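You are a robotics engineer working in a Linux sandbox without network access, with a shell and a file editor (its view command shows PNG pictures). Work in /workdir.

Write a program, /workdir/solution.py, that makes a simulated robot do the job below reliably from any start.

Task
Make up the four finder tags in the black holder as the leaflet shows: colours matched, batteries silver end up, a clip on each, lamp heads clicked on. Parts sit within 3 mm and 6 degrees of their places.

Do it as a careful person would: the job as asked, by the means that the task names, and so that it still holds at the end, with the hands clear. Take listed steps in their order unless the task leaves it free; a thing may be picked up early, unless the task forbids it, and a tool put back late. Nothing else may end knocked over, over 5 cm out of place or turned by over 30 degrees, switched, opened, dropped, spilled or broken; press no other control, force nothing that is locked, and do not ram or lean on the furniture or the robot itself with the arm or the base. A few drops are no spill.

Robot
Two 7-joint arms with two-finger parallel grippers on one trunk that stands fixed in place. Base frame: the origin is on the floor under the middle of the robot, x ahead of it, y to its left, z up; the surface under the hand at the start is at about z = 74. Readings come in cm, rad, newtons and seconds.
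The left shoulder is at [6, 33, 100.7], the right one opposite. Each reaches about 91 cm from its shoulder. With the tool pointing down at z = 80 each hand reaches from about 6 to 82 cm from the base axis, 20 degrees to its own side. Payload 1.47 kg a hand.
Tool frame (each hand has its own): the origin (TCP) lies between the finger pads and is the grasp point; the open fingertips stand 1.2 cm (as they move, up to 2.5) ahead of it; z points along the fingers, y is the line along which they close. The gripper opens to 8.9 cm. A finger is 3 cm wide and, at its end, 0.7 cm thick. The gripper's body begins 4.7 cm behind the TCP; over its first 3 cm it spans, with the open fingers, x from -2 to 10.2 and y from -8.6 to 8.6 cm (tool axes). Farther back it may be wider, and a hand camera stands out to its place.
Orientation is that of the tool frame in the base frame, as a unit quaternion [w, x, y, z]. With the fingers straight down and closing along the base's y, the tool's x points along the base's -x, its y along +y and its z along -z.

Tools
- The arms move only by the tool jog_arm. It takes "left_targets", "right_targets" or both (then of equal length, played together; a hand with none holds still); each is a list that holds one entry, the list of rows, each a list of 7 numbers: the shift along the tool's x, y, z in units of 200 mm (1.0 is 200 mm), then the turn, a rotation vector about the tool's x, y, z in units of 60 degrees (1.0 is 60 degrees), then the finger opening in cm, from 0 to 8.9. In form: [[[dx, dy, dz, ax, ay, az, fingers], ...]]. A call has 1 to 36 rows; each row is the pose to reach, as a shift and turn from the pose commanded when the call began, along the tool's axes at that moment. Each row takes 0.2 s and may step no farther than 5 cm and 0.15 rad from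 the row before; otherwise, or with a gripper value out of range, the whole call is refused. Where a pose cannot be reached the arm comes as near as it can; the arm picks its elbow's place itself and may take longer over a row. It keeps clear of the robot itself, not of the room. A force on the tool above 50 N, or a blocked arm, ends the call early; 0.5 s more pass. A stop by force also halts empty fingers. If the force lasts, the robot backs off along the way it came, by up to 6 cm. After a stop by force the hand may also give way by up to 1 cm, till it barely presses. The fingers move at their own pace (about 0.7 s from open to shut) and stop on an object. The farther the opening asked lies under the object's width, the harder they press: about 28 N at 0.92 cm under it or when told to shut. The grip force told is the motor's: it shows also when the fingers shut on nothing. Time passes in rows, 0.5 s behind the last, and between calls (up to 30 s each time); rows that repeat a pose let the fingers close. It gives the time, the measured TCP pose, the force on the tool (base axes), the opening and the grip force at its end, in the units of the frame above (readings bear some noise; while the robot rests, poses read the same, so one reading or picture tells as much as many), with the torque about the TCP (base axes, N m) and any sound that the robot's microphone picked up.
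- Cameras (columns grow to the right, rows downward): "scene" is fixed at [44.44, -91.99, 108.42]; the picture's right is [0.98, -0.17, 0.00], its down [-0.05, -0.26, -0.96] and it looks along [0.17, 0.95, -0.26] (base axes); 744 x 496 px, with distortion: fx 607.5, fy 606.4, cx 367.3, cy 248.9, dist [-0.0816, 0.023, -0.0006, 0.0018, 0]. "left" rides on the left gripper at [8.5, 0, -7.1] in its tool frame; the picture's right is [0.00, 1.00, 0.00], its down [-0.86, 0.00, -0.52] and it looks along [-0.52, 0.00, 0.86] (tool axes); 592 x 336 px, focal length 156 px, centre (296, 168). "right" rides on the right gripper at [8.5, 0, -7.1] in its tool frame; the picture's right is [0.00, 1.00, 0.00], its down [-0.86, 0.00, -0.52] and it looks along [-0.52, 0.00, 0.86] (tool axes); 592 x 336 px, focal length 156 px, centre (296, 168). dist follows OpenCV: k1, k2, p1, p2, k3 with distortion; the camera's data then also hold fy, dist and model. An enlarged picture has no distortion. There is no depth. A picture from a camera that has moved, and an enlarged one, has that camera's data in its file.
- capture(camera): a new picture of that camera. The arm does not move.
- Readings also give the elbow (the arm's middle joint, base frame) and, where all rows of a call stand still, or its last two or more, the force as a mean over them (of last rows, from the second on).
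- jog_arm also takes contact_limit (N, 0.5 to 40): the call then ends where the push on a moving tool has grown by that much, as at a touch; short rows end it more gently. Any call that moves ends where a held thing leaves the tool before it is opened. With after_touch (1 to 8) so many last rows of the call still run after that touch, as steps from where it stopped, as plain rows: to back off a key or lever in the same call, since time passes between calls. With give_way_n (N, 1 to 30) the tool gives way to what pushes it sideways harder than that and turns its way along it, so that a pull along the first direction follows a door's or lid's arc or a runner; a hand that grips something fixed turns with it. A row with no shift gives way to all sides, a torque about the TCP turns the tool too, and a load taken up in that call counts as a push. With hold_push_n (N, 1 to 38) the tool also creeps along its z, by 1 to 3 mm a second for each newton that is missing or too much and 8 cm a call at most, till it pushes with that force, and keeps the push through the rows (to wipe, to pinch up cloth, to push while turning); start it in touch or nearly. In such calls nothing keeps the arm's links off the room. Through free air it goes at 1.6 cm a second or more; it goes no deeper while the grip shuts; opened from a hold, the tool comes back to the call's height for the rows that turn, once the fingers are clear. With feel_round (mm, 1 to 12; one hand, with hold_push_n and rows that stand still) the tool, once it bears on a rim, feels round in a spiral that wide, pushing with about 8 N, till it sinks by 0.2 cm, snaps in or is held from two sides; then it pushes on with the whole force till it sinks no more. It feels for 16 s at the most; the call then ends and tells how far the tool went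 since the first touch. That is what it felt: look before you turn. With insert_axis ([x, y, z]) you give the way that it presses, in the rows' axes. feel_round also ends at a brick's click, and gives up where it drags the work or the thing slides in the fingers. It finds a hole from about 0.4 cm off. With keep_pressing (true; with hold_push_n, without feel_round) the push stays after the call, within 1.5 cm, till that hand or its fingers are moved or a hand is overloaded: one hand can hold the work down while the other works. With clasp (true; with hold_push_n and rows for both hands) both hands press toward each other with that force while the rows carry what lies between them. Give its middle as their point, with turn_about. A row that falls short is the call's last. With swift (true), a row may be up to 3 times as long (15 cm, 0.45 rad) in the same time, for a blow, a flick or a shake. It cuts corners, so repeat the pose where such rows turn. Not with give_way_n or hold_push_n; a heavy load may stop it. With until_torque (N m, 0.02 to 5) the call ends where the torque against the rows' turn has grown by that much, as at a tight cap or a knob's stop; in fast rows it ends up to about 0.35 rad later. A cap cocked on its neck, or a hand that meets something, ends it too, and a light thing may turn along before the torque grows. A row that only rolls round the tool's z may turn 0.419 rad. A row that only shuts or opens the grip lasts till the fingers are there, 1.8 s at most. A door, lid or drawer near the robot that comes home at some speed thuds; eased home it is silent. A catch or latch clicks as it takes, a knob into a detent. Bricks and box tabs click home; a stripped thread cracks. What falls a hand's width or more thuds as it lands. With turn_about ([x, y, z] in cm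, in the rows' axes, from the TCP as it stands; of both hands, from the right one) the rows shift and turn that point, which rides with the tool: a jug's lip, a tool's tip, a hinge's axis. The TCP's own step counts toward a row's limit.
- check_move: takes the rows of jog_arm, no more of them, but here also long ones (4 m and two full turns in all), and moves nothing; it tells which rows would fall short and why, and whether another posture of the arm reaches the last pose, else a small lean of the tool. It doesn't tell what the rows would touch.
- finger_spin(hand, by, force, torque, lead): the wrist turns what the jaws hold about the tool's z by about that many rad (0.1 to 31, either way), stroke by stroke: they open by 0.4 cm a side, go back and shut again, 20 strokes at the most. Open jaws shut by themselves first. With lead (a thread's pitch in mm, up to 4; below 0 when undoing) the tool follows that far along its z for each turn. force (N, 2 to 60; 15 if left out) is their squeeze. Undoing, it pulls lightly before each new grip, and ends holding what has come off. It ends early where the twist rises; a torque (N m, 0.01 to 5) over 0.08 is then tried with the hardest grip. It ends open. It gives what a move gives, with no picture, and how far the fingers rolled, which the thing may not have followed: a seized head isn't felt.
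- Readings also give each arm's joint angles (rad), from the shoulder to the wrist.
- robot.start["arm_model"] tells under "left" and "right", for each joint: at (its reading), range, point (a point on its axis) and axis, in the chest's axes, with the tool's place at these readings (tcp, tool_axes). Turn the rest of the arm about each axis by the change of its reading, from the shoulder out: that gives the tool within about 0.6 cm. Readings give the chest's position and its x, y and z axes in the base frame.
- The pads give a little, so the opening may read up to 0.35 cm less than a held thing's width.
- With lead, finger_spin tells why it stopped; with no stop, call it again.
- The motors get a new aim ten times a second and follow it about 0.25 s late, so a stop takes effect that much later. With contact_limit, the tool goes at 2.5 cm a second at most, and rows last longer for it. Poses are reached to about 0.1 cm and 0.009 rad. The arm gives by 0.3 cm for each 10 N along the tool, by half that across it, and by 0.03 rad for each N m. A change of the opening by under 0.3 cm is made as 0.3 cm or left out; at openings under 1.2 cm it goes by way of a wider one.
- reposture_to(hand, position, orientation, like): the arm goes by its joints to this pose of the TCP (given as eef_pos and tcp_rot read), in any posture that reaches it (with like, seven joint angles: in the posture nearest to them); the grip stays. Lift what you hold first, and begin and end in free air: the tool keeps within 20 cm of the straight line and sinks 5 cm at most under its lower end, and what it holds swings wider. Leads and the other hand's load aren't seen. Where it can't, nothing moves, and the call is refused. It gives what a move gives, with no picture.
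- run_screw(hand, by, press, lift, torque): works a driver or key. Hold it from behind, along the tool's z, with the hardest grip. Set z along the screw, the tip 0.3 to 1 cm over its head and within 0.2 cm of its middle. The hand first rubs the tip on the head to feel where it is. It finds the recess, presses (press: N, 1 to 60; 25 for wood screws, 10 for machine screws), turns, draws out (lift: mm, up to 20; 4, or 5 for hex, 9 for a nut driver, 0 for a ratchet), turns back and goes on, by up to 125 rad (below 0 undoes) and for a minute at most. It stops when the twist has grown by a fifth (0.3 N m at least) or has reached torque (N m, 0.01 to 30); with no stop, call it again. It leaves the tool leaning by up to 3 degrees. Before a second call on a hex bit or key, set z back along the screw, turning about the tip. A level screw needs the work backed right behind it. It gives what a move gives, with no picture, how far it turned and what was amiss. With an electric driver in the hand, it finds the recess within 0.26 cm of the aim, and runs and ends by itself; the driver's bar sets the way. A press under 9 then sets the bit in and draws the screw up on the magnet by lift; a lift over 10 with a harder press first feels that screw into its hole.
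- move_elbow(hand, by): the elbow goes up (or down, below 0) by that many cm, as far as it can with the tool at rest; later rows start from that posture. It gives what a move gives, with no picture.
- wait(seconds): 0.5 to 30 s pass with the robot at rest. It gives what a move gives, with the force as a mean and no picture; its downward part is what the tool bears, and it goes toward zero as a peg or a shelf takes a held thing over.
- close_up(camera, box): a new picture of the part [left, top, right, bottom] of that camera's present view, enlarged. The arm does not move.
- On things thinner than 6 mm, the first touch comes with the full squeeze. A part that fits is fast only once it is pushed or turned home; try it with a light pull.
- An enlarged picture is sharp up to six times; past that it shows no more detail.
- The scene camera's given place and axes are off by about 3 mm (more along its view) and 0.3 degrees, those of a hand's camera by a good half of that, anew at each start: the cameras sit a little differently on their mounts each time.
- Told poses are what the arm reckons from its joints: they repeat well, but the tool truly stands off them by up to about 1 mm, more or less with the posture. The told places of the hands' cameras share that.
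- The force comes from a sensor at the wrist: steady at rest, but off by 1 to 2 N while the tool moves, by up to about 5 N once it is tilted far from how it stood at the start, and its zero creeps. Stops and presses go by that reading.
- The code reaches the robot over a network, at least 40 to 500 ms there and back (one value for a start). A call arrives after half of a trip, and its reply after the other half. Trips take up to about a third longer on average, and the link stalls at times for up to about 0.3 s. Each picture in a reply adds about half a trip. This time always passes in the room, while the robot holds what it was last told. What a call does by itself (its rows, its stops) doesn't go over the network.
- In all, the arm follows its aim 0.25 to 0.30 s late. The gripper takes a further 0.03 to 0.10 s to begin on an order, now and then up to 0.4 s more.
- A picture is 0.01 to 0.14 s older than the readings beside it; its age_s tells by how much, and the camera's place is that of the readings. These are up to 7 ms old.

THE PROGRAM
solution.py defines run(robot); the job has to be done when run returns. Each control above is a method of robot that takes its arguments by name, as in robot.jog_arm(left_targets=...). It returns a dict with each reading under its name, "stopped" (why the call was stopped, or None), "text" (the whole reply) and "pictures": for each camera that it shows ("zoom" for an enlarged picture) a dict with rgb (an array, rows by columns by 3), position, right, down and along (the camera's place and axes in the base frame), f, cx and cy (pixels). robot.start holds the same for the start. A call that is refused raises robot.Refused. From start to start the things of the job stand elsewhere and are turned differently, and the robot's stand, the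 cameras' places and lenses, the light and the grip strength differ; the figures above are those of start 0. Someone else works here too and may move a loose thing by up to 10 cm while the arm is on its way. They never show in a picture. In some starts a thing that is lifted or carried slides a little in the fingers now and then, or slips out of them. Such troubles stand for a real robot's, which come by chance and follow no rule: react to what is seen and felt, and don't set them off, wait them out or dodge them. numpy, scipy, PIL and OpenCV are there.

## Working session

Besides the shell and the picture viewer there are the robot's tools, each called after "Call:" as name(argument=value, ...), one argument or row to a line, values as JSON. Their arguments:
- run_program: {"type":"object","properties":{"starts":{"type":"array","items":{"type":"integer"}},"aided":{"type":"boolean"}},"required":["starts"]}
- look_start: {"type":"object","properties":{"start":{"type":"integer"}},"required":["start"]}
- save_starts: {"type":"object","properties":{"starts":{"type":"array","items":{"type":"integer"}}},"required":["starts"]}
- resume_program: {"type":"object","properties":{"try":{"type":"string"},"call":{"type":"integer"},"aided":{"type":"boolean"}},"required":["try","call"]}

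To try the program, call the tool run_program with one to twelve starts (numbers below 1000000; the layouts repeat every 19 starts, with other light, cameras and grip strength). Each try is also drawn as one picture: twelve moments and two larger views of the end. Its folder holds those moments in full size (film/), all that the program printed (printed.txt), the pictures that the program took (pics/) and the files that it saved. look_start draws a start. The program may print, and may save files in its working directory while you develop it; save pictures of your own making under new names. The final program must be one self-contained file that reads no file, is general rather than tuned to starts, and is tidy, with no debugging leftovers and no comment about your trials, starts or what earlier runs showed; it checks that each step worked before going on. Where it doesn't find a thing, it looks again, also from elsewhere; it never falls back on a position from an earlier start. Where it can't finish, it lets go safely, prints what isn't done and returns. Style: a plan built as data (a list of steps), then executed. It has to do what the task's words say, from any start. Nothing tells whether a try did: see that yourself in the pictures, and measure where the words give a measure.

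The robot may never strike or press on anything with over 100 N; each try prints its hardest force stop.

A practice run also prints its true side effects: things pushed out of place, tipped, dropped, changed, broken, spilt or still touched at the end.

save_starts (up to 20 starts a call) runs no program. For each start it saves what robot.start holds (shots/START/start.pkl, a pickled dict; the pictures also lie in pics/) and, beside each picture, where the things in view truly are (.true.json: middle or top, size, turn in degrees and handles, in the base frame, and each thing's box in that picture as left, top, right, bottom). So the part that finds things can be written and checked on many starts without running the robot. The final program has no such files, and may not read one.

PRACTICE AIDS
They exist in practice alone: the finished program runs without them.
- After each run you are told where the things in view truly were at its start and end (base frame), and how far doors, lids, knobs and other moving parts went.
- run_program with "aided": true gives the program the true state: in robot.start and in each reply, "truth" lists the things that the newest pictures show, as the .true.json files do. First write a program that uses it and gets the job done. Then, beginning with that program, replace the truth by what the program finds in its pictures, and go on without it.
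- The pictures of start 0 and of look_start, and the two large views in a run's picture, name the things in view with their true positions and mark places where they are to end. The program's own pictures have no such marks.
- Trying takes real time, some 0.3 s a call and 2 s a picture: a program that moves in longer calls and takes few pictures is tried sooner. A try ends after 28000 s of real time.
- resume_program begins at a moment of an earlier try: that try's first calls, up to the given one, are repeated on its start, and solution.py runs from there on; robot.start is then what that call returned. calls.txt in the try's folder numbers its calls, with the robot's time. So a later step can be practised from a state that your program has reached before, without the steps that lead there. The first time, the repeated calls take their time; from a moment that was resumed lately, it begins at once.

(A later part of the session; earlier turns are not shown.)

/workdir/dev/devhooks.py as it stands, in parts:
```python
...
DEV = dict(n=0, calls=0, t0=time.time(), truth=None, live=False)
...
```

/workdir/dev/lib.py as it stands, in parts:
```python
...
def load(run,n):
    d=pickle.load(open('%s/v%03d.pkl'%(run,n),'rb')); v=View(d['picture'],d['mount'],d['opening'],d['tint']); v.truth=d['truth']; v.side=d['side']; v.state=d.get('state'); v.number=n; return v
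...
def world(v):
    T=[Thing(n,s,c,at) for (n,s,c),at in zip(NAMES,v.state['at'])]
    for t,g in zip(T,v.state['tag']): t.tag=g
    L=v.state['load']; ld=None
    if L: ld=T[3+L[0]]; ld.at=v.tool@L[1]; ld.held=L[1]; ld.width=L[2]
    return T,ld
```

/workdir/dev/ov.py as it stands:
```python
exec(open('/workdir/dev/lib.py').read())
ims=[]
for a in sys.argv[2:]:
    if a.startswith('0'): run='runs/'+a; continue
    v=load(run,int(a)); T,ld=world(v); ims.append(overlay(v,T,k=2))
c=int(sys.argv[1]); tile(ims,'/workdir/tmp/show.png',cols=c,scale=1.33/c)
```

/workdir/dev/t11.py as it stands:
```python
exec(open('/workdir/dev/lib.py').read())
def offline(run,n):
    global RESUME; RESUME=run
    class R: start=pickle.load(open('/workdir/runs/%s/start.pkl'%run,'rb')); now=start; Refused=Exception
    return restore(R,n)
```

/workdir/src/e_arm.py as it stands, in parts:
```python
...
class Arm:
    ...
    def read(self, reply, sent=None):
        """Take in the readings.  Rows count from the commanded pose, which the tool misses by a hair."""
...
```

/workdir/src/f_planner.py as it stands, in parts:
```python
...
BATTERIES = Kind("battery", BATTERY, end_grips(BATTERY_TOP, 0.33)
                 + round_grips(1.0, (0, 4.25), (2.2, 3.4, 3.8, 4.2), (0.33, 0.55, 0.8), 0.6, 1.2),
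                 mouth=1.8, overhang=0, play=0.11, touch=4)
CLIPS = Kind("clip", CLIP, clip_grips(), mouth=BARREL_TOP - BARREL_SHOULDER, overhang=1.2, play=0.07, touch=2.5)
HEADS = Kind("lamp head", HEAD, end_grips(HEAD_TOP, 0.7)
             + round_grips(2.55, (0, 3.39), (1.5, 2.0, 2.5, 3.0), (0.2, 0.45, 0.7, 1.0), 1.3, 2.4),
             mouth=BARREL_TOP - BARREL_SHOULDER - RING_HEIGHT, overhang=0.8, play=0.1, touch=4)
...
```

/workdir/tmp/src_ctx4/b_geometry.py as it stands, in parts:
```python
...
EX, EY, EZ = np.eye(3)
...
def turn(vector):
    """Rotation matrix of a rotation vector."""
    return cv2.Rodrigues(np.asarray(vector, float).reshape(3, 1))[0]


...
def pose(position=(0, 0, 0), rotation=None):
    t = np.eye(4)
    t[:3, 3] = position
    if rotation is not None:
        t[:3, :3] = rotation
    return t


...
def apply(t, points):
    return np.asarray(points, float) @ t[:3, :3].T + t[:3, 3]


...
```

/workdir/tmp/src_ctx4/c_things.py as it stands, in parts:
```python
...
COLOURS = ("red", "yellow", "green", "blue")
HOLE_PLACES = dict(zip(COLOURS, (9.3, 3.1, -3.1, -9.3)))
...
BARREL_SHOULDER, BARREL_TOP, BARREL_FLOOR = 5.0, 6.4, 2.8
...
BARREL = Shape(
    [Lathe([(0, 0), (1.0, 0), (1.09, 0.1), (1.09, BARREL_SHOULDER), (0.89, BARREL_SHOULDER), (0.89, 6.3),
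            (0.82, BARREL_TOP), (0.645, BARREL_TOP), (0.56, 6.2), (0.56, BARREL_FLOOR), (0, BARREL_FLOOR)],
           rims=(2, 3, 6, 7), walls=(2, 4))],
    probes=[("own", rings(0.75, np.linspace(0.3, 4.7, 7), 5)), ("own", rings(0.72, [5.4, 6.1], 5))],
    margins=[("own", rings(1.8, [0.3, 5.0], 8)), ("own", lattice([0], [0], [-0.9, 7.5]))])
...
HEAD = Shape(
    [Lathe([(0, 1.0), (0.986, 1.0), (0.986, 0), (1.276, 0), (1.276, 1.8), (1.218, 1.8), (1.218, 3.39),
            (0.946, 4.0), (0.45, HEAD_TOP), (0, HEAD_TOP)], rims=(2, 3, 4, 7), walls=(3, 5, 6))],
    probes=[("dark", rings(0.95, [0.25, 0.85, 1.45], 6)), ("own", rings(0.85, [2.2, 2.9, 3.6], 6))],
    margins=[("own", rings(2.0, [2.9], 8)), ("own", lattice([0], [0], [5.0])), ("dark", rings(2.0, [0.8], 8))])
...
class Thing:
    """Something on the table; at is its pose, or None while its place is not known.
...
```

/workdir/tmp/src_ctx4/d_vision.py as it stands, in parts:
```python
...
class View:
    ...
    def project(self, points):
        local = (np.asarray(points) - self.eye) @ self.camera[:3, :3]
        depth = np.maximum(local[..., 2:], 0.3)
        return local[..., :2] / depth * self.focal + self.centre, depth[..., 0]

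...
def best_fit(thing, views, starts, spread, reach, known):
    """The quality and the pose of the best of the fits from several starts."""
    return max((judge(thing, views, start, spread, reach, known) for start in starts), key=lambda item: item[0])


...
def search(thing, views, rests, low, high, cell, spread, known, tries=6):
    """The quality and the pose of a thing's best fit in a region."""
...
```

Call:
run_program(
  starts=[39,48,19,21,25,26],
  aided=true,
)

```text
start 39: the program ran to its end; ended at 1289 s after 675 calls; force stops 0; side effects: none; picture: runs/018_start39/film.png
truly, at the start (base frame, cm): tag barrel middle [67.2, -1.9, 77.2], turned -130.0 degrees; battery middle [61.1, 18.3, 76.7], turned -90.0 degrees; parcel clip middle [66.5, 2.7, 75.2], turned 27.0 degrees; tag barrel middle [64.4, 8.0, 77.2], turned -5.0 degrees; battery middle [61.1, 13.1, 76.7], turned -90.0 degrees; parcel clip middle [46.6, 0.8, 74.4], turned 28.0 degrees; tag barrel middle [63.6, 27.8, 77.2], turned 99.0 degrees; battery middle [61.1, 7.9, 76.7], turned -90.0 degrees; parcel clip middle [52.3, -23.9, 74.4], turned -144.0 degrees; tag barrel middle [48.8, -13.7, 77.2], turned 130.0 degrees; battery middle [61.1, 2.7, 76.7], turned -90.0 degrees; parcel clip middle [63.5, -14.4, 75.7], turned 43.0 degrees; lamp head middle [54.4, 2.4, 75.3], turned -28.0 degrees; lamp head middle [71.0, -22.6, 75.3], turned -40.0 degrees; lamp head middle [52.0, -6.4, 75.3], turned 119.0 degrees; lamp head middle [63.3, -6.8, 75.3], turned -139.0 degrees
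truly, at the end (base frame, cm): tag barrel middle [72.1, 5.3, 77.8], turned -131.0 degrees; parcel clip middle [72.0, -7.0, 78.7], turned -89.0 degrees; tag barrel middle [72.1, -0.8, 77.8], turned -8.0 degrees; parcel clip middle [72.0, 5.4, 78.7], turned -89.0 degrees; tag barrel middle [72.1, -7.0, 77.8], turned 99.0 degrees; parcel clip middle [72.0, -0.8, 78.7], turned -92.0 degrees; tag barrel middle [72.1, -13.2, 77.8], turned 131.0 degrees; parcel clip middle [71.9, -13.2, 78.7], turned -89.0 degrees; lamp head middle [72.1, 5.3, 82.5], turned -150.0 degrees; lamp head middle [72.1, -0.8, 82.5], turned 165.0 degrees; lamp head middle [72.1, -7.0, 82.5], turned 176.0 degrees; lamp head middle [72.1, -13.2, 82.6], turned -176.0 degrees; white plug middle [48.6, 43.0, 74.5], turned -180.0 degrees; yellow plug middle [56.8, 47.7, 74.6], turned -180.0 degrees; green plug middle [52.7, 33.6, 74.5], turned -180.0 degrees
the right arm was stopped: stopped in row 5 (right hand): the held thing left the tool; the commande; trying again
the green lamp head has been moved; trying again
All four tags are made up.

start 48: the program ran to its end; ended at 895 s after 585 calls; force stops 0; side effects: none; picture: runs/018_start48/film.png
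truly, at the start (base frame, cm): tag barrel middle [42.7, 25.4, 77.2], turned -136.0 degrees; battery middle [51.1, 18.3, 76.7], turned -90.0 degrees; parcel clip middle [59.7, -16.2, 75.2], turned -63.0 degrees; tag barrel middle [39.8, 6.6, 77.2], turned 121.0 degrees; battery middle [51.1, 13.1, 76.7], turned -90.0 degrees; parcel clip middle [40.0, -11.7, 74.4], turned -26.0 degrees; tag barrel middle [58.1, 19.4, 77.2], turned 155.0 degrees; battery middle [51.1, 7.9, 76.7], turned -90.0 degrees; parcel clip middle [41.7, -18.2, 74.4], turned 60.0 degrees; tag barrel middle [47.1, 11.4, 77.2], turned 132.0 degrees; battery middle [51.1, 2.7, 76.7], turned -90.0 degrees; parcel clip middle [61.3, -28.0, 74.4], turned 82.0 degrees; lamp head middle [42.6, -4.1, 75.3], turned 49.0 degrees; lamp head middle [49.9, -5.7, 75.3], turned -46.0 degrees; lamp head middle [34.7, -3.4, 75.3], turned -143.0 degrees; lamp head middle [68.7, -25.2, 75.3], turned -135.0 degrees
truly, at the end (base frame, cm): battery middle [62.1, -13.3, 79.6], turned -116.0 degrees; parcel clip middle [62.0, -13.2, 78.7], turned -90.0 degrees; parcel clip middle [62.0, 5.4, 78.7], turned -91.0 degrees; tag barrel middle [62.1, -7.1, 77.8], turned 154.0 degrees; tag barrel middle [62.1, -13.3, 77.8], turned 141.0 degrees; parcel clip middle [62.0, -7.1, 78.7], turned -91.0 degrees; lamp head middle [62.1, 5.3, 82.5], turned 150.0 degrees; lamp head middle [62.1, -0.9, 82.5], turned 166.0 degrees; lamp head middle [62.1, -7.1, 82.5], turned -146.0 degrees; lamp head middle [62.1, -13.3, 82.5], turned 165.0 degrees; white plug middle [38.6, 43.0, 74.5], turned 180.0 degrees; yellow plug middle [46.8, 47.6, 74.6], turned 180.0 degrees; green plug middle [42.7, 33.6, 74.5], turned 180.0 degrees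; steel roller middle [55.7, -50.0, 76.4], turned 0.0 degrees; brake roller middle [61.5, -50.0, 76.4], turned 0.0 degrees
All four tags are made up.

start 19: the program ran to its end; ended at 834 s after 537 calls; force stops 0; side effects: none; picture: runs/018_start19/film.png
truly, at the start (base frame, cm): tag barrel middle [53.3, 4.1, 77.2], turned -170.0 degrees; battery middle [61.1, 8.3, 76.7], turned -90.0 degrees; parcel clip middle [52.0, -15.2, 74.4], turned 47.0 degrees; tag barrel middle [57.3, -14.7, 77.2], turned 84.0 degrees; battery middle [61.1, 3.1, 76.7], turned -90.0 degrees; parcel clip middle [54.8, -38.1, 74.4], turned -170.0 degrees; tag barrel middle [52.2, -21.5, 77.2], turned 20.0 degrees; battery middle [61.1, -2.1, 76.7], turned -90.0 degrees; parcel clip middle [73.7, -34.4, 74.4], turned -156.0 degrees; tag barrel middle [68.9, 4.3, 77.2], turned -70.0 degrees; battery middle [61.1, -7.3, 76.7], turned -90.0 degrees; parcel clip middle [47.8, -20.2, 74.4], turned -129.0 degrees; lamp head middle [50.4, -7.2, 75.3], turned 26.0 degrees; lamp head middle [63.7, -16.3, 75.3], turned -120.0 degrees; lamp head middle [52.8, -27.7, 75.3], turned 33.0 degrees; lamp head middle [64.5, -10.3, 75.3], turned -158.0 degrees
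truly, at the end (base frame, cm): tag barrel middle [72.1, -4.7, 77.8], turned -140.0 degrees; battery middle [72.1, -23.3, 79.6], turned -96.0 degrees; parcel clip middle [72.0, -4.7, 78.7], turned -89.0 degrees; tag barrel middle [72.1, -10.9, 77.8], turned 83.0 degrees; battery middle [72.2, -17.0, 79.6], turned -91.0 degrees; parcel clip middle [72.0, -23.3, 78.7], turned -91.0 degrees; tag barrel middle [72.1, -17.1, 77.8], turned 20.0 degrees; battery middle [72.2, -10.9, 79.6], turned -95.0 degrees; parcel clip middle [72.0, -10.9, 78.7], turned -89.0 degrees; tag barrel middle [72.1, -23.3, 77.8], turned -71.0 degrees; battery middle [72.1, -4.7, 79.6], turned -112.0 degrees; parcel clip middle [72.0, -17.1, 78.7], turned -89.0 degrees; lamp head middle [72.1, -4.7, 82.5], turned 138.0 degrees; lamp head middle [72.1, -10.9, 82.5], turned -120.0 degrees; lamp head middle [72.1, -17.1, 82.5], turned -89.0 degrees; lamp head middle [72.1, -23.3, 82.5], turned 139.0 degrees
All four tags are made up.

start 21: the program ran to its end; ended at 817 s after 496 calls; force stops 0; side effects: none; picture: runs/018_start21/film.png
truly, at the start (base frame, cm): tag barrel middle [53.7, 1.5, 77.2], turned 35.0 degrees; battery middle [51.1, 23.3, 76.7], turned -90.0 degrees; parcel clip middle [42.9, 21.4, 74.4], turned 20.0 degrees; tag barrel middle [48.2, 31.8, 77.2], turned -41.0 degrees; battery middle [51.1, 18.1, 76.7], turned -90.0 degrees; parcel clip middle [62.4, 17.9, 74.4], turned -31.0 degrees; tag barrel middle [67.0, -21.6, 77.2], turned -87.0 degrees; battery middle [51.1, 12.9, 76.7], turned -90.0 degrees; parcel clip middle [36.1, -20.1, 74.4], turned 100.0 degrees; tag barrel middle [57.8, 23.0, 77.2], turned 132.0 degrees; battery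 middle [51.1, 7.7, 76.7], turned -90.0 degrees; parcel clip middle [56.8, -26.3, 74.4], turned -132.0 degrees; lamp head middle [42.5, -24.0, 75.3], turned 60.0 degrees; lamp head middle [54.7, 6.5, 75.2], turned -31.0 degrees; lamp head middle [44.9, 2.4, 75.3], turned 114.0 degrees; lamp head middle [37.3, -11.7, 75.3], turned 108.0 degrees
truly, at the end (base frame, cm): tag barrel middle [62.1, 10.3, 77.8], turned 36.0 degrees; parcel clip middle [62.0, 4.1, 78.7], turned -91.0 degrees; tag barrel middle [62.1, 4.1, 77.8], turned -41.0 degrees; battery middle [62.2, -2.1, 79.6], turned -73.0 degrees; parcel clip middle [62.0, 10.2, 78.7], turned -90.0 degrees; tag barrel middle [62.1, -2.1, 77.8], turned -87.0 degrees; battery middle [62.2, 4.1, 79.6], turned -80.0 degrees; parcel clip middle [62.0, -8.4, 78.7], turned -89.0 degrees; tag barrel middle [62.1, -8.3, 77.8], turned 146.0 degrees; parcel clip middle [62.0, -2.1, 78.7], turned -92.0 degrees; lamp head middle [62.1, 10.3, 82.5], turned -150.0 degrees; lamp head middle [62.1, 4.1, 82.5], turned 155.0 degrees; lamp head middle [62.1, -2.1, 82.5], turned -149.0 degrees; lamp head middle [62.1, -8.3, 82.5], turned -122.0 degrees; green plug middle [42.7, 38.6, 74.5], turned -180.0 degrees; purple plug middle [50.9, 40.9, 74.5], turned -180.0 degrees
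All four tags are made up.

start 25: the program ran to its end; ended at 973 s after 574 calls; force stops 0; side effects: none; picture: runs/018_start25/film.png
truly, at the start (base frame, cm): tag barrel middle [31.9, 27.8, 77.2], turned 158.0 degrees; battery middle [46.1, 18.3, 76.7], turned -90.0 degrees; parcel clip middle [42.5, -4.5, 74.4], turned 100.0 degrees; tag barrel middle [51.1, 3.6, 77.2], turned 143.0 degrees; battery middle [46.1, 13.1, 76.7], turned -90.0 degrees; parcel clip middle [31.6, -11.9, 74.4], turned 15.0 degrees; tag barrel middle [51.1, 13.9, 77.2], turned -82.0 degrees; battery middle [46.1, 7.9, 76.7], turned -90.0 degrees; parcel clip middle [32.5, -20.8, 74.4], turned 118.0 degrees; tag barrel middle [32.9, 14.8, 77.2], turned -175.0 degrees; battery middle [46.1, 2.7, 76.7], turned -90.0 degrees; parcel clip middle [35.1, 5.4, 74.4], turned 58.0 degrees; lamp head middle [52.1, -5.2, 75.3], turned -96.0 degrees; lamp head middle [37.6, -7.6, 75.3], turned -106.0 degrees; lamp head middle [50.2, -18.5, 75.3], turned 65.0 degrees; lamp head middle [39.9, -18.0, 75.3], turned 87.0 degrees
truly, at the end (base frame, cm): tag barrel middle [57.1, 5.3, 77.8], turned 158.0 degrees; parcel clip middle [57.0, 5.3, 78.7], turned -91.0 degrees; tag barrel middle [57.2, -0.9, 77.8], turned 143.0 degrees; parcel clip middle [57.0, -7.1, 78.7], turned -91.0 degrees; tag barrel middle [57.1, -7.1, 77.8], turned -80.0 degrees; parcel clip middle [57.0, -13.3, 78.7], turned -89.0 degrees; tag barrel middle [57.1, -13.3, 77.8], turned -175.0 degrees; parcel clip middle [57.1, -0.8, 78.7], turned -90.0 degrees; lamp head middle [57.1, 5.3, 82.6], turned 89.0 degrees; lamp head middle [57.2, -0.9, 82.5], turned 76.0 degrees; lamp head middle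 [57.1, -7.1, 82.5], turned -165.0 degrees; lamp head middle [57.1, -13.3, 82.5], turned -148.0 degrees; white plug middle [33.6, 43.0, 74.5], turned -180.0 degrees; yellow plug middle [41.8, 47.7, 74.6], turned -180.0 degrees; steel roller middle [50.7, -50.0, 76.4], turned 0.0 degrees; green plug middle [37.7, 33.6, 74.5], turned -180.0 degrees
All four tags are made up.

start 26: the program ran to its end; ended at 819 s after 530 calls; force stops 0; side effects: none; picture: runs/018_start26/film.png
truly, at the start (base frame, cm): tag barrel middle [55.4, 16.6, 77.2], turned 89.0 degrees; battery middle [61.1, 28.3, 76.7], turned -90.0 degrees; parcel clip middle [79.8, -14.4, 74.4], turned -91.0 degrees; tag barrel middle [52.3, 22.6, 77.2], turned 73.0 degrees; battery middle [61.1, 23.1, 76.7], turned -90.0 degrees; parcel clip middle [54.5, -11.5, 74.4], turned -43.0 degrees; tag barrel middle [47.3, -11.9, 77.2], turned -54.0 degrees; battery middle [61.1, 17.9, 76.7], turned -90.0 degrees; parcel clip middle [47.8, 13.4, 74.4], turned 145.0 degrees; tag barrel middle [54.1, -6.1, 77.2], turned 119.0 degrees; battery middle [61.1, 12.7, 76.7], turned -90.0 degrees; parcel clip middle [66.9, -2.3, 74.4], turned -14.0 degrees; lamp head middle [47.7, -21.2, 75.3], turned -166.0 degrees; lamp head middle [77.0, -19.6, 75.3], turned 10.0 degrees; lamp head middle [66.4, 4.5, 75.3], turned -82.0 degrees; lamp head middle [55.7, 1.3, 75.3], turned -116.0 degrees
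truly, at the end (base frame, cm): parcel clip middle [72.0, -3.4, 78.7], turned -91.0 degrees; tag barrel middle [72.1, 9.1, 77.8], turned 71.0 degrees; parcel clip middle [72.0, 2.9, 78.7], turned -91.0 degrees; tag barrel middle [72.1, 2.9, 77.8], turned -55.0 degrees; tag barrel middle [72.1, -3.3, 77.8], turned 119.0 degrees; lamp head middle [72.1, 2.9, 82.5], turned 180.0 degrees; lamp head middle [72.1, -3.3, 82.6], turned 87.0 degrees; green plug middle [52.7, 43.6, 74.5], turned -180.0 degrees; yellow plug middle [56.8, 57.7, 74.6], turned -180.0 degrees
All four tags are made up.
```

```bash
cd /workdir; python dev/brief.py 018_start39 018_start48 018_start19 018_start21 018_start25 018_start26 | grep -v ' fit [0-4]\.\|base.*barrel 0.9\|not easy\|load ' | cut -c1-150; grep -h 'pressed down' runs/018_*/log.txt | cut -c1-75
```

```text
== 018_start39
   v73 base green barrel 0.55 91.68 [0.04 -0.00 0.01] [-0.32 -0.48]
       #203 jog r 16  t 374.400 [6 stopped in row 5 (right hand): the held thing left the tool; the commanded pose is now the measured
   v78 #203 TROUBLE the right arm was stopped: stopped in row 5 (right hand): the held thing left the tool; the commanded pose is no
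   v98 peck 2
M v109 #291 green clip r aside 4.81 lean 180 spin 0
M v116 #311 green clip r aside 6.55 lean 57 spin -55
M v133 #363 blue clip r aside 7.11 lean 102 spin -55
M v140 #381 blue clip l aside 6.88 lean 72 spin -55
   v167 peck 2
   v168 peck 3
   v178 peck 2
   v179 peck 3
   v180 peck 4
   v181 peck 5
   v182 peck 6
   v183 peck 7
   v184 peck 8
   v185 peck 9
   v186 peck 10
   v187 peck 11
   v190 #579 lost green lamp head
   v190 #579 TROUBLE the green lamp head has been moved
M v201 #612 blue blue lamp head l aside 3.07 lean 80 spin 0
   v215 base blue barrel 0.89 9.86 [0.03 0.01 0.00] [0.40 0.08]
...
== 018_start48
   v28 peck 2
   v29 peck 3
   v92 peck 2
   v113 peck 2
M v116 #326 blue clip r aside 11.2 lean -93 spin 55
M v123 #345 blue clip r fit 7.13 lean -33 spin 55
   v131 peck 2
   v132 peck 3
   v133 verify clip 0.86 [0.06 0.09 -0.02] -33.78
   v138 verify clip 0.82 [0.03 -0.01 -0.04] 34.62
   v155 peck 2
   v156 peck 3
   v157 peck 4
   v166 base green barrel 0.88 7.78 [0.01 0.07 0.00] [-1.12 -0.38]
      fell short; swing
M v168 #499 yellow yellow lamp head r fit 5.74 lean 60 spin 0
   v176 peck 2
M v178 #537 blue blue lamp head r fit 5.76 lean 80 spin 0
   v191 #585 real seconds 1017.289 cpu 148.595
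== 018_start19
M v21 #48 yellow blue lamp head r aside 9.04 lean -0 spin 0
   v79 base green barrel 0.55 100.25 [0.00 0.00 0.00] [-1.16 -0.65]
   v96 peck 2
   v117 peck 2
   v128 peck 2
   v141 peck 2
   v143 verify red lamp head 0.39 [0.01 -0.01 0.03]
   v153 peck 2
   v154 peck 3
   v155 peck 4
   v156 peck 5
   v166 peck 2
   v174 base blue barrel 0.52 61.00 [-0.02 -0.01 -0.00] [-0.22 0.10]
   v181 #537 real seconds 965.652 cpu 130.372
== 018_start21
   v122 verify battery 0.70 [-0.14 -0.01 0.38]
   v149 base blue barrel 0.84 2.45 [0.03 -0.10 -0.00] [2.68 1.75]
M v151 #433 yellow yellow lamp head r aside 6.02 lean -0 spin 0
   v165 base yellow barrel 0.89 2.24 [0.09 -0.04 0.00] [0.54 0.33]
   v171 #496 real seconds 907.011 cpu 121.171
== 018_start25
   v24 peck 2
   v49 peck 2
   v66 peck 2
   v75 peck 2
   v84 peck 2
   v85 peck 3
   v96 peck 2
   v97 peck 3
   v98 peck 4
   v99 peck 5
   v100 peck 6
   v101 peck 7
   v102 peck 8
   v113 peck 2
   v114 peck 3
   v125 peck 2
   v138 verify battery 0.70 [-0.15 -0.04 0.30]
      fell short; swing
M v158 #494 red red lamp head l aside 7.35 lean -0 spin 0
M v173 #533 green green lamp head l fit 7.38 lean 80 spin 0
   v180 base green barrel 0.86 5.62 [0.00 -0.00 0.00] [-1.31 -0.00]
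   v186 #574 real seconds 1041.888 cpu 128.859
== 018_start26
M v38 #94 blue clip r aside 12.7 lean 45 spin 0
   v65 verify battery 0.53 [0.03 -0.01 0.31]
   v89 verify battery 0.57 [0.00 -0.02 0.35]
   v117 peck 2
M v120 #320 blue clip r fit 5.50 lean 57 spin 0
   v139 base red barrel 0.81 12.00 [0.02 -0.00 -0.00] [0.41 0.43]
   v147 base blue barrel 0.83 66.44 [0.12 0.21 -0.05] [-1.62 -1.89]
   v148 base blue barrel 0.78 19.93 [0.04 0.02 0.00] [-0.56 -1.40]
M v150 #414 yellow yellow lamp head r aside 2.28 lean 100 spin 0
M v166 #463 green green lamp head l aside 6.15 lean -0 spin 0
   v181 peck 2
   v187 #530 real seconds 916.846 cpu 128.508
  pressed down True [-0.800 -0.100 16.30] [0.084 0.061 -0.129] [72.51 -4.59
  pressed down True [0.400 0.400 18.10] [0.063 -0.007 -0.268] [72.13 -11.04
  pressed down True [0.300 0.300 17.40] [0.083 -0.000 -0.271] [72.13 -17.24
  pressed down True [0.100 0.500 17.40] [0.019 0.018 -0.139] [72.13 -23.41 
  pressed down True [0.000 -0.900 14.90] [0.063 -0.031 -0.186] [62.19 10.26
  pressed down True [0.100 -0.700 17.90] [0.010 -0.045 -0.200] [62.22 -2.10
  pressed down True [-0.500 0.500 15.40] [0.055 0.076 0.025] [62.20 -8.247 
  pressed down True [-0.900 0.000 17.60] [0.055 0.117 -0.085] [62.18 3.992 
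  pressed down True [-0.400 0.400 16.00] [0.079 -0.086 -0.247] [57.14 -0.84
  pressed down True [0.000 0.300 17.50] [-0.003 -0.044 -0.180] [57.22 -13.3
  pressed down True [-0.900 1.300 18.50] [0.023 -0.076 -0.190] [57.21 -7.21
  pressed down True [0.500 1.300 17.60] [0.068 0.015 -0.167] [71.99 15.37 8
  pressed down True [0.100 0.600 0.600] [0.019 0.148 0.183] [72.57 -3.019 8
  pressed down True [1.100 0.800 16.60] [0.058 0.028 -0.226] [72.01 9.046 8
  pressed down True [-0.300 1.000 15.50] [0.076 0.000 -0.119] [72.48 2.576 
  pressed down True [-0.800 -0.200 16.60] [0.020 -0.044 -0.163] [72.54 5.26
  pressed down True [0.700 -0.300 14.80] [0.023 -0.018 0.002] [72.55 -0.531
  pressed down True [0.800 -0.800 15.00] [0.087 0.008 -0.097] [72.50 -6.767
  pressed down True [0.400 0.000 18.60] [0.016 0.051 -0.172] [62.21 5.413 8
  pressed down True [-0.600 0.600 17.40] [0.081 -0.015 -0.030] [62.19 -7.11
  pressed down True [0.400 -0.300 18.60] [0.045 -0.000 -0.155] [62.21 -0.75
  pressed down True [0.300 -0.300 16.20] [0.050 0.037 -0.116] [62.24 -13.19
```

View /workdir/runs/018_start26/film.png

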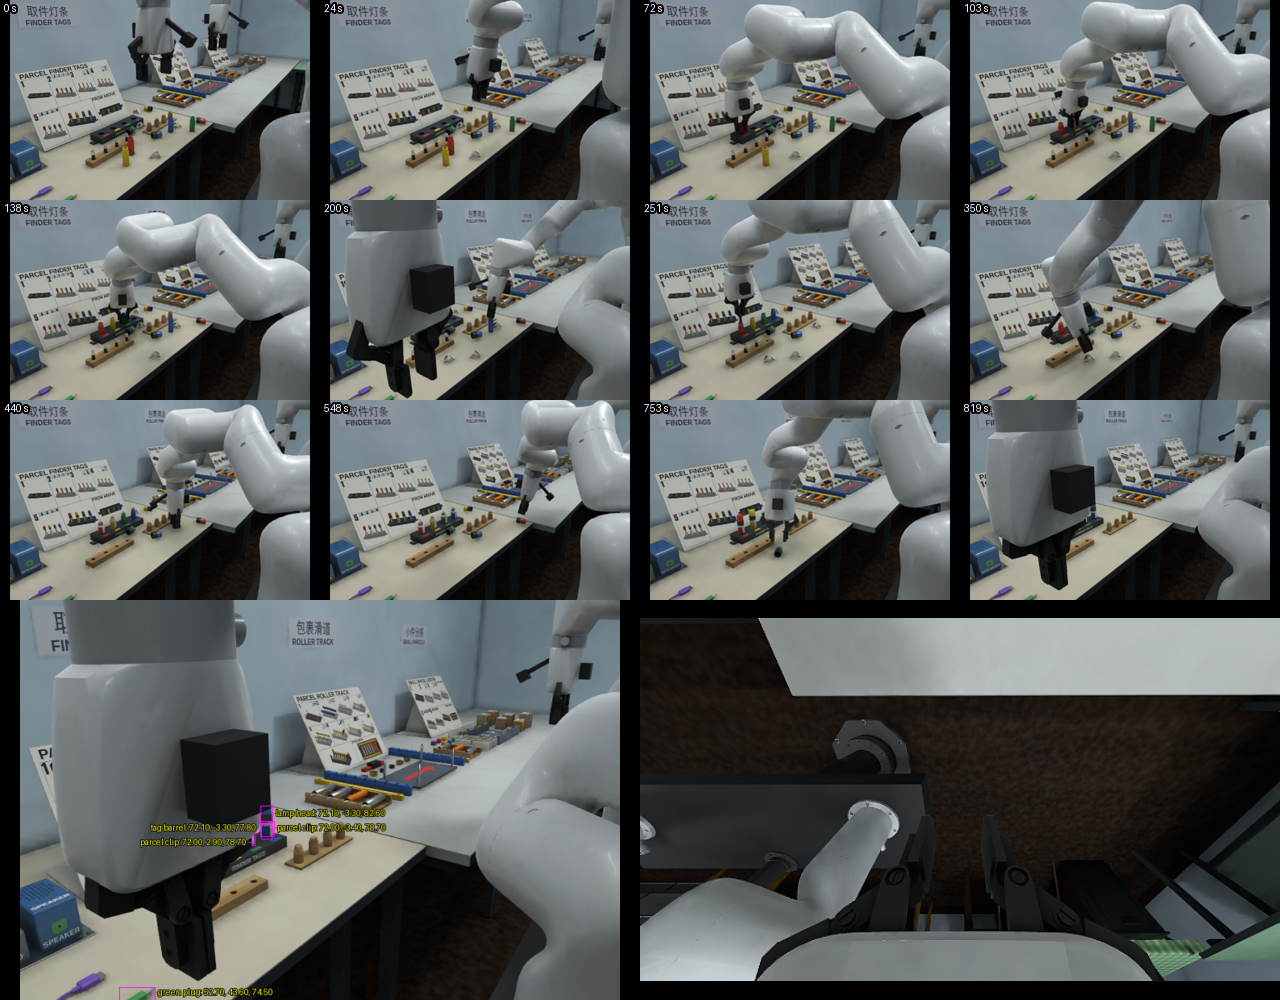

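```bash
cd /workdir; cat > dev/pecks.py <<'E'
import sys,re
run,a,b=sys.argv[1],int(sys.argv[2]),int(sys.argv[3]); v=-1
for l in open('runs/%s/log.txt'%run):
    if l.startswith('   view'): v=int(l.split()[1]); continue
    if a<=v<=b:
        if l.startswith(('load','base','  start error','  short','MOVE','track','verify')): print(v,re.sub(r'(\.\d\d)\d',r'\1',l.rstrip())[:150])
        elif 'contact_limit' in l and len(sys.argv)>4: print('      ',re.search(r'F \[.*?\]',l)[0])
E
python dev/pecks.py 018_start39 172 188 F| cut -c1-130; echo;  python dev/pecks.py 018_start25 90 103 F | cut -c1-130
```

```text
172 track yellow lamp head 0.85 145.07 [-0.02 0.02 0.07] 1.62
       F [1.0, 0.0, -0.9]
173 track yellow lamp head 0.86 138.50 [0.06 -0.03 0.06] 1.07
174 load yellow lamp head 0.76 139.56 [0.11 0.00 -0.06] [0.06 0.22 0.59] true-est(tool) [0.10 -0.01 -0.03] tilt 92 vs 92.2
175 load yellow lamp head 0.64 139.94 [-0.00 -0.00 0.01] [-0.00 -0.01 -0.00] true-est(tool) [0.01 0.01 -0.05] tilt 0 vs 0.4
176 base yellow barrel 0.79 73.24 [-0.02 0.03 0.01] [0.71 -0.30]
       F [1.5, 0.3, -1.0]
177 load yellow lamp head 0.68 137.28 [-0.00 0.00 0.00] [0.00 -0.02 0.02] true-est(tool) [0.05 0.03 -0.01] tilt 1 vs 0.9
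177 base yellow barrel 0.99 10.76 [-0.00 -0.00 0.00] [0.69 -0.31]
177   start error (0, 0) [0.01 0.03 1.15] 0.15
       F [1.3, 0.2, 0.0]
177   short [0.06 0.02 0.61]
178 load yellow lamp head 0.61 137.43 [-0.00 0.00 0.00] [0.00 0.00 0.01] true-est(tool) [0.01 0.01 -0.07] tilt 1 vs 0.9
178 base yellow barrel 0.99 11.58 [-0.00 0.00 0.00] [0.72 -0.26]
178   start error (0, 0) [0.03 0.05 0.99] 0.16
       F [1.1, -0.1, -0.1]
178   short [0.10 0.05 0.60]
179 load yellow lamp head 0.64 137.28 [-0.00 -0.00 0.00] [-0.00 0.01 -0.01] true-est(tool) [0.03 -0.01 -0.07] tilt 1 vs 0.7
179 base yellow barrel 0.99 10.97 [-0.00 -0.00 -0.00] [0.59 -0.50]
179   start error (1, 0) [0.04 0.00 0.96] 0.45
       F [1.1, 0.1, -0.1]
179   short [0.08 -0.02 0.59]
180 load yellow lamp head 0.64 136.72 [0.00 0.00 -0.00] [-0.00 0.03 -0.00] true-est(tool) [0.02 -0.00 0.01] tilt 1 vs 0.7
180 base yellow barrel 0.96 11.04 [0.01 -0.03 0.00] [0.79 -0.35]
180   start error (-1, 0) [0.02 -0.01 0.95] 0.25
       F [1.3, 0.3, -0.4]
180   short [0.07 0.00 0.58]
181 load yellow lamp head 0.63 137.83 [0.00 -0.00 -0.00] [-0.00 -0.08 -0.03] true-est(tool) [-0.00 0.00 -0.04] tilt 1 vs 0.7
181 base yellow barrel 0.99 11.14 [-0.01 -0.01 0.00] [0.66 -0.35]
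181   start error (0, 1) [0.04 -0.05 1.01] 0.44
       F [1.3, 0.3, -0.1]
181   short [0.12 -0.05 0.61]
182 load yellow lamp head 0.65 137.07 [-0.00 0.00 0.00] [-0.00 0.10 -0.02] true-est(tool) [0.03 -0.02 -0.05] tilt 1 vs 1.1
182 base yellow barrel 0.98 11.40 [-0.02 -0.02 0.00] [1.01 0.29]
182   start error (0, -1) [-0.04 -0.01 0.92] 0.32
       F [1.4, 0.0, 0.0]
182   short [0.05 0.00 0.57]
183 load yellow lamp head 0.59 137.75 [0.00 0.00 -0.00] [0.00 -0.01 0.00] true-est(tool) [-0.00 -0.02 0.01] tilt 1 vs 0.6
183 base yellow barrel 0.99 10.55 [0.02 -0.02 -0.00] [0.60 -0.31]
183   start error (2, 0) [0.01 -0.03 0.94] 0.19
       F [1.1, 0.3, -0.5]
183   short [0.09 -0.01 0.59]
184 load yellow lamp head 0.67 136.15 [-0.00 -0.00 0.00] [-0.00 0.05 -0.02] true-est(tool) [0.01 0.01 0.01] tilt 1 vs 0.9
184 base yellow barrel 0.95 7.60 [0.05 -0.01 0.00] [0.83 -0.41]
184   start error (-2, 0) [-0.03 0.00 1.01] 0.13
       F [1.0, 0.2, -0.2]
184   short [0.04 -0.00 0.60]
185 load yellow lamp head 0.64 138.34 [0.00 -0.00 -0.00] [-0.00 0.01 -0.01] true-est(tool) [0.03 0.04 -0.06] tilt 0 vs 0.5
185 base yellow barrel 0.99 10.86 [0.03 -0.01 -0.00] [0.67 -0.17]
185   start error (1, 1) [-0.03 -0.02 0.97] 0.28
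       F [1.3, 0.2, -0.3]
185   short [0.04 -0.04 0.57]
186 load yellow lamp head 0.64 137.15 [-0.00 0.00 0.00] [-0.00 0.01 0.00] true-est(tool) [0.06 -0.01 -0.00] tilt 1 vs 1.2
186 base yellow barrel 0.99 10.83 [0.00 -0.01 0.00] [0.82 -0.20]
186   start error (-1, -1) [-0.01 0.02 1.01] 0.39
       F [1.1, 0.4, -0.1]
186   short [0.02 0.04 0.61]
187 load yellow lamp head 0.62 137.86 [0.00 0.00 -0.00] [-0.00 -0.01 -0.02] true-est(tool) [0.01 0.04 -0.01] tilt 1 vs 0.9
187 base yellow barrel 0.99 10.55 [0.00 -0.01 -0.00] [0.67 -0.22]
187   start error (1, -1) [0.04 0.02 0.99] 0.30
       F [1.2, -0.2, 0.1]
187   short [0.03 0.00 0.05]
188 verify yellow lamp head 0.60 [0.07 -0.00 0.01]
       F [1.1, 0.0, 0.1]

90 track clip 0.74 201.28 [0.07 0.05 -0.03] 3.21
       F [0.3, 0.0, 0.4]
91 track clip 0.78 189.32 [0.02 -0.02 0.07] 2.47
92 load clip 0.74 189.48 [-0.01 -0.00 -0.04] [-2.26 -0.65 0.63] true-est(tool) [0.02 0.02 -0.02] tilt 42 vs 42.6
93 load clip 0.71 190.38 [-0.00 -0.00 -0.00] [0.79 -0.29 -0.32] true-est(tool) [0.04 0.05 -0.01] tilt 1 vs 0.9
94 base red barrel 0.82 107.42 [-0.17 -0.10 0.02] [0.33 -0.02]
       F [0.3, -0.2, 0.9]
95 load clip 0.79 190.59 [0.00 -0.00 0.01] [-0.70 0.55 0.67] true-est(tool) [-0.02 -0.05 -0.02] tilt 0 vs 0.0
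95 base red barrel 0.89 80.00 [0.05 -0.00 -0.05] [0.03 -0.08]
95   start error (0, 0) [-0.00 -0.01 1.73] 0.13
       F [0.3, 0.2, 1.2]
95   short [-0.03 -0.05 1.23]
96 load clip 0.80 190.42 [-0.00 0.00 -0.00] [-0.28 -0.15 0.24] true-est(tool) [0.01 0.03 -0.05] tilt 0 vs 0.0
96 base red barrel 0.92 75.00 [0.04 0.02 -0.01] [-0.47 -0.25]
96   start error (0, 0) [-0.03 -0.04 1.78] 0.41
       F [0.2, 0.0, 1.2]
96   short [-0.03 -0.04 1.25]
97 load clip 0.80 190.38 [-0.00 -0.00 0.00] [-0.15 -0.00 0.19] true-est(tool) [0.00 0.02 -0.05] tilt 1 vs 0.4
97 base red barrel 0.90 81.00 [0.01 -0.02 -0.01] [-0.43 -0.13]
97   start error (1, 0) [-0.12 -0.00 1.80] 0.36
       F [0.4, 0.1, 1.5]
97   short [-0.08 -0.01 1.26]
98 load clip 0.79 190.29 [-0.00 -0.00 -0.00] [0.03 -0.17 0.01] true-est(tool) [-0.01 0.05 -0.06] tilt 0 vs 0.3
98 base red barrel 0.93 73.00 [0.00 0.03 -0.00] [-0.46 -0.17]
98   start error (-1, 0) [-0.01 0.03 1.69] 0.38
       F [0.4, 0.3, 1.5]
98   short [0.00 0.00 1.23]
99 load clip 0.80 190.44 [-0.00 0.00 0.00] [-0.06 -0.03 -0.14] true-est(tool) [0.00 -0.02 -0.03] tilt 1 vs 0.3
99 base red barrel 0.94 69.00 [0.02 -0.00 0.00] [-0.57 -0.16]
99   start error (0, 1) [-0.04 0.00 1.71] 0.34
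       F [0.1, 0.1, 1.1]
99   short [-0.05 -0.00 1.27]
100 load clip 0.80 190.33 [-0.00 -0.00 0.00] [0.12 0.13 -0.04] true-est(tool) [0.00 -0.05 -0.04] tilt 1 vs 0.8
100 base red barrel 0.84 68.00 [0.03 -0.01 0.01] [-0.08 0.01]
100   start error (0, -1) [-0.01 -0.00 1.73] 0.15
       F [0.2, 0.1, 1.3]
100   short [0.00 -0.01 1.23]
101 load clip 0.81 190.43 [-0.00 -0.00 -0.00] [0.03 -0.18 0.03] true-est(tool) [-0.00 -0.03 -0.01] tilt 0 vs 0.0
101 base red barrel 0.90 67.00 [-0.01 0.00 0.02] [-0.58 -0.01]
101   start error (2, 0) [-0.04 0.03 1.70] 0.27
       F [0.1, 0.2, 1.4]
101   short [-0.06 0.01 1.21]
102 load clip 0.80 190.29 [0.00 -0.00 -0.00] [0.17 0.11 0.04] true-est(tool) [0.03 0.05 -0.09] tilt 1 vs 0.5
102 base red barrel 0.90 78.00 [-0.00 0.00 -0.03] [-0.25 0.00]
102   start error (-2, 0) [0.03 -0.01 1.77] 0.34
       F [0.1, 0.1, 1.3]
102   short [0.03 0.03 -0.13]
103 verify clip 0.86 [0.05 -0.07 -0.01] 0.06
```

```bash
cd /workdir; python dev/pecks.py 018_start48 116 143 | grep -v 'start error\|  short' | cut -c1-170; python dev/ov.py 4 018_start48 126 127 129 133 135 136 137 138 140 141 142 143
```

```text
116 MOVE blue clip right aside 11.22 [57.48 -16.69 77.12]z[0.14 -0.30 -0.94]x[0.87 0.49 -0.03] lean -93.00 0.90 spin 55.00
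118 track clip 0.83 144.13 [-0.01 -0.03 -0.02] 0.72
119 track clip 0.71 15.90 [-0.02 -0.00 0.00] 0.62
120 load clip 0.90 23.00 [-0.12 0.00 -0.10] [0.03 0.69 -0.59] true-est(tool) [-0.05 0.04 0.09] tilt 94 vs 91.5
121 load clip 0.73 234.00 [-0.05 0.11 0.28] [8.50 1.47 -0.65] true-est(tool) [0.05 -0.08 -0.03] tilt 91 vs 91.5
123 MOVE blue clip right fit 7.13 [43.89 10.91 76.77]z[-0.40 0.73 -0.54]x[-0.27 0.47 0.83] lean -33.00 0.90 spin 55.00
125 track clip 0.79 227.85 [-0.01 0.04 -0.01] 0.43
126 track clip 0.76 229.18 [0.02 -0.01 0.01] 0.35
127 load clip 0.66 230.76 [-0.03 -0.02 -0.05] [0.62 0.14 1.05] true-est(tool) [0.03 -0.07 -0.01] tilt 90 vs 90.0
128 load clip 0.77 237.76 [0.00 0.00 0.00] [-1.02 -0.02 -1.57] true-est(tool) [0.12 0.10 -0.05] tilt 1 vs 0.8
129 base blue barrel 0.87 131.54 [0.03 0.11 0.14] [-0.18 0.35]
130 load clip 0.82 214.97 [-0.00 0.00 0.00] [0.32 -0.03 0.49] true-est(tool) [0.16 0.12 -0.06] tilt 0 vs 0.5
130 base blue barrel 0.88 129.34 [0.02 -0.00 0.01] [-0.00 0.31]
131 load clip 0.82 215.65 [0.00 -0.00 -0.00] [0.11 -0.01 0.12] true-est(tool) [0.12 0.12 -0.05] tilt 0 vs 0.4
131 base blue barrel 0.86 120.16 [-0.01 -0.00 -0.00] [0.02 0.19]
132 load clip 0.82 214.64 [-0.00 0.00 -0.00] [-0.03 0.02 -0.06] true-est(tool) [0.16 0.08 -0.10] tilt 0 vs 0.0
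132 base blue barrel 0.88 118.86 [-0.01 0.02 -0.00] [0.12 0.14]
133 verify clip 0.86 [0.06 0.09 -0.02] -33.78
135 track clip 0.80 162.53 [0.02 -0.00 -0.02] 3.00
136 track clip 0.78 140.61 [-0.04 0.00 -0.00] 5.51
137 load clip 0.62 143.31 [-0.12 0.01 -0.00] [-0.08 0.25 0.01] true-est(tool) [-0.02 0.16 -0.02] tilt 0 vs 0.5
138 verify clip 0.82 [0.03 -0.01 -0.04] 34.62
140 track clip 0.85 157.91 [-0.03 -0.01 0.00] 0.38
141 track clip 0.88 134.71 [0.02 -0.00 -0.01] 0.25
142 load clip 0.79 113.96 [-0.20 0.00 -0.03] [0.28 0.14 -0.33] true-est(tool) [-0.00 0.03 -0.03] tilt 0 vs 0.4
143 verify clip 0.81 [-0.05 0.07 -0.04] -0.08
```

View /workdir/tmp/show.png

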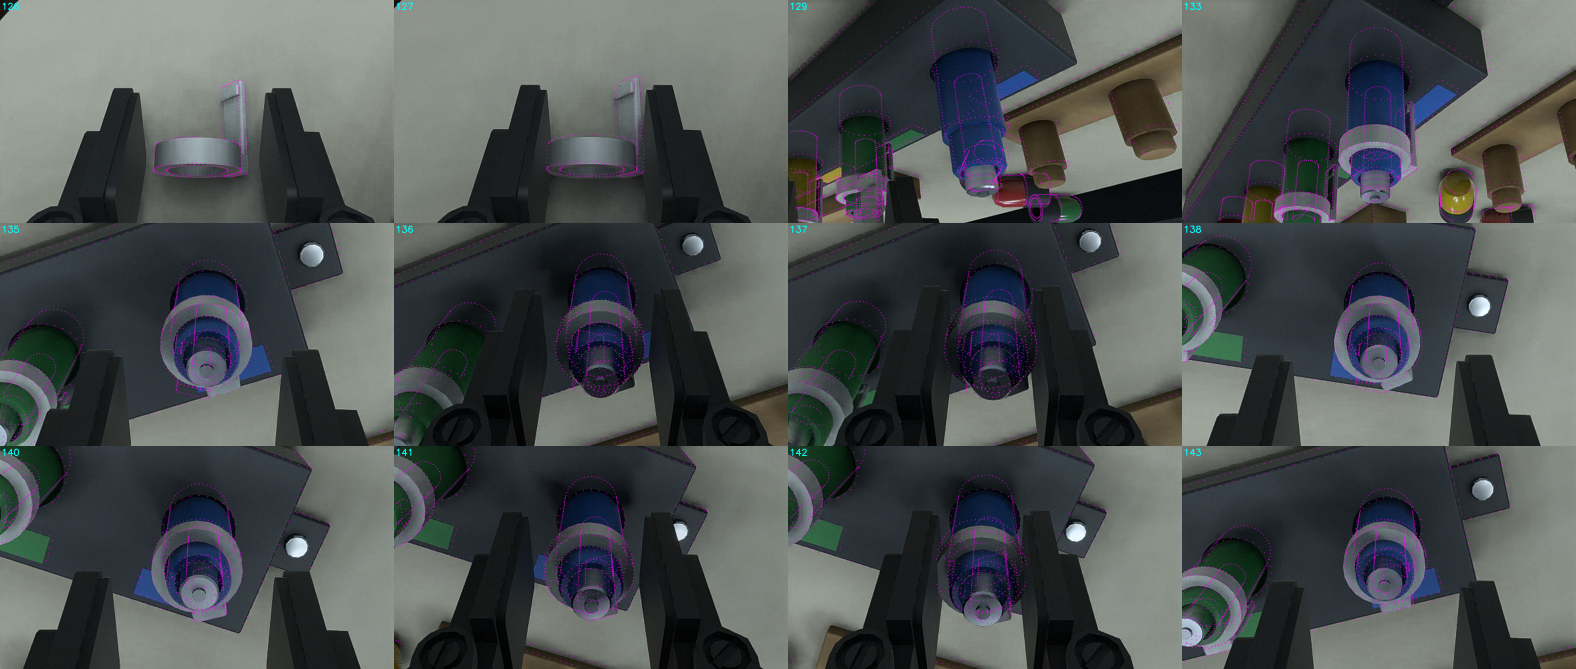

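```bash
cd /workdir; cat > dev/t18.py <<'E'
# verify on absent parts: python dev/t18.py RUN...
exec(open('/workdir/dev/t11.py').read())
import re
DEV['echo']=False
out={}
for run in sys.argv[1:]:
    v=None; seen=set()
    for l in open('runs/%s/log.txt'%run):
        if l.startswith('   view'): v=int(l.split()[1]); continue
        if not l.startswith('verify') or v in seen: continue
        seen.add(v)
        view=load('runs/'+run,v); T,_=world(view)
        c=min(COLOURS,key=lambda c:np.linalg.norm(view.project(apply(T[0].at,(0,HOLE_PLACES[c],6)))[0]-view.size/2))
        b=next((t for t in T if t.shape is BARREL and t.tag==c),None)
        if b is None: continue
        for kind,place in((BATTERIES,pose(BARREL_FLOOR*EZ)),(CLIPS,pose(5*EZ,turn(EZ*np.pi))),(HEADS,pose(5.71*EZ))):
            there=next((t for t in T if t.shape is kind.shape and t.tag==c),None)
            if kind is BATTERIES and any(t.shape is HEAD and t.tag==c for t in T): continue
            p=Thing(kind.name,kind.shape,c if kind is HEADS else None,b.at@place)
            others=[t for t in T if t.at is not None and t is not there]
            q,at=best_fit(p,[view],[p.at],(0.15,0.15,0.2,0.03,0.03,0.2),0.2,others); off=apply(at,p.shape.middle)-p.middle
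            out.setdefault((kind.name,there is not None),[]).append((round(q,2),run[4:],v,np.round(p.last,2).tolist(),round(off[2],2)))
for k,r in sorted(out.items()):
    r.sort(reverse=not k[1]); print(k,len(r),np.percentile([x[0] for x in r],[0,10,50,90,100]))
    for x in r[:5]: print('    ',x)
E
export OMP_NUM_THREADS=1; python dev/t18.py $(cd runs; ls -d 018_* 017_*)
```

```text
('battery', False) 40 [0.    0.    0.    0.184 0.27 ]
     (0.27, 'start39', 50, [0.39, 0.2, 39.38], np.float64(-0.01))
     (0.27, 'start18', 29, [0.32, 0.24, 41.32], np.float64(0.01))
     (0.23, 'start39', 42, [0.36, 0.16, 46.09], np.float64(0.05))
     (0.22, 'start20', 46, [0.33, 0.15, 42.49], np.float64(0.05))
     (0.18, 'start39', 22, [0.3, 0.12, 40.37], np.float64(0.04))
('battery', True) 119 [0.49 0.58 0.64 0.7  0.74]
     (0.49, 'start26', 97, [0.85, 0.3, 51.13], np.float64(-0.03))
     (0.51, 'start29', 55, [0.81, 0.35, 43.03], np.float64(-0.09))
     (0.51, 'start29', 63, [0.88, 0.32, 43.52], np.float64(0.26))
     (0.54, 'start26', 65, [0.94, 0.33, 46.72], np.float64(0.31))
     (0.54, 'start48', 54, [0.83, 0.37, 46.13], np.float64(0.21))
('clip', False) 80 [0.   0.11 0.16 0.2  0.24]
     (0.24, 'start18', 49, [0.37, 0.15, 143.43], np.float64(-0.03))
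     (0.23, 'start39', 88, [0.3, 0.17, 157.27], np.float64(-0.08))
     (0.23, 'start39', 58, [0.32, 0.16, 154.45], np.float64(-0.07))
     (0.23, 'start25', 25, [0.23, 0.22, 152.7], np.float64(-0.09))
     (0.23, 'start17', 36, [0.3, 0.18, 157.26], np.float64(0.02))
('clip', True) 179 [0.    0.494 0.77  0.87  0.88 ]
     (0.0, 'start17', 161, [0.95, 0.0, 66.69], np.float64(0.01))
     (0.0, 'start17', 173, [0.97, 0.0, 55.92], np.float64(0.01))
     (0.0, 'start17', 205, [0.95, 0.0, 50.12], np.float64(0.05))
     (0.0, 'start18', 153, [0.94, 0.0, 43.2], np.float64(0.04))
     (0.0, 'start21', 151, [0.94, 0.0, 63.43], np.float64(0.05))
('lamp head', False) 159 [0.    0.    0.06  0.292 0.37 ]
     (0.37, 'start19', 129, [0.45, 0.31, 63.29], np.float64(0.01))
     (0.37, 'start18', 131, [0.48, 0.3, 66.03], np.float64(-0.06))
     (0.36, 'start48', 114, [0.42, 0.32, 106.42], np.float64(0.01))
     (0.36, 'start20', 161, [0.9, 0.15, 39.0], np.float64(0.61))
     (0.34, 'start48', 93, [0.91, 0.14, 39.0], np.float64(0.6))
('lamp head', True) 100 [0.4  0.55 0.63 0.74 0.78]
     (0.4, 'start19', 143, [0.64, 0.25, 97.18], np.float64(0.03))
     (0.49, 'start19', 167, [0.79, 0.32, 114.25], np.float64(0.14))
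     (0.49, 'start39', 189, [0.64, 0.39, 91.93], np.float64(-0.02))
     (0.51, 'start19', 142, [0.68, 0.39, 118.85], np.float64(0.07))
     (0.53, 'start18', 143, [0.89, 0.32, 103.33], np.float64(0.09))
```

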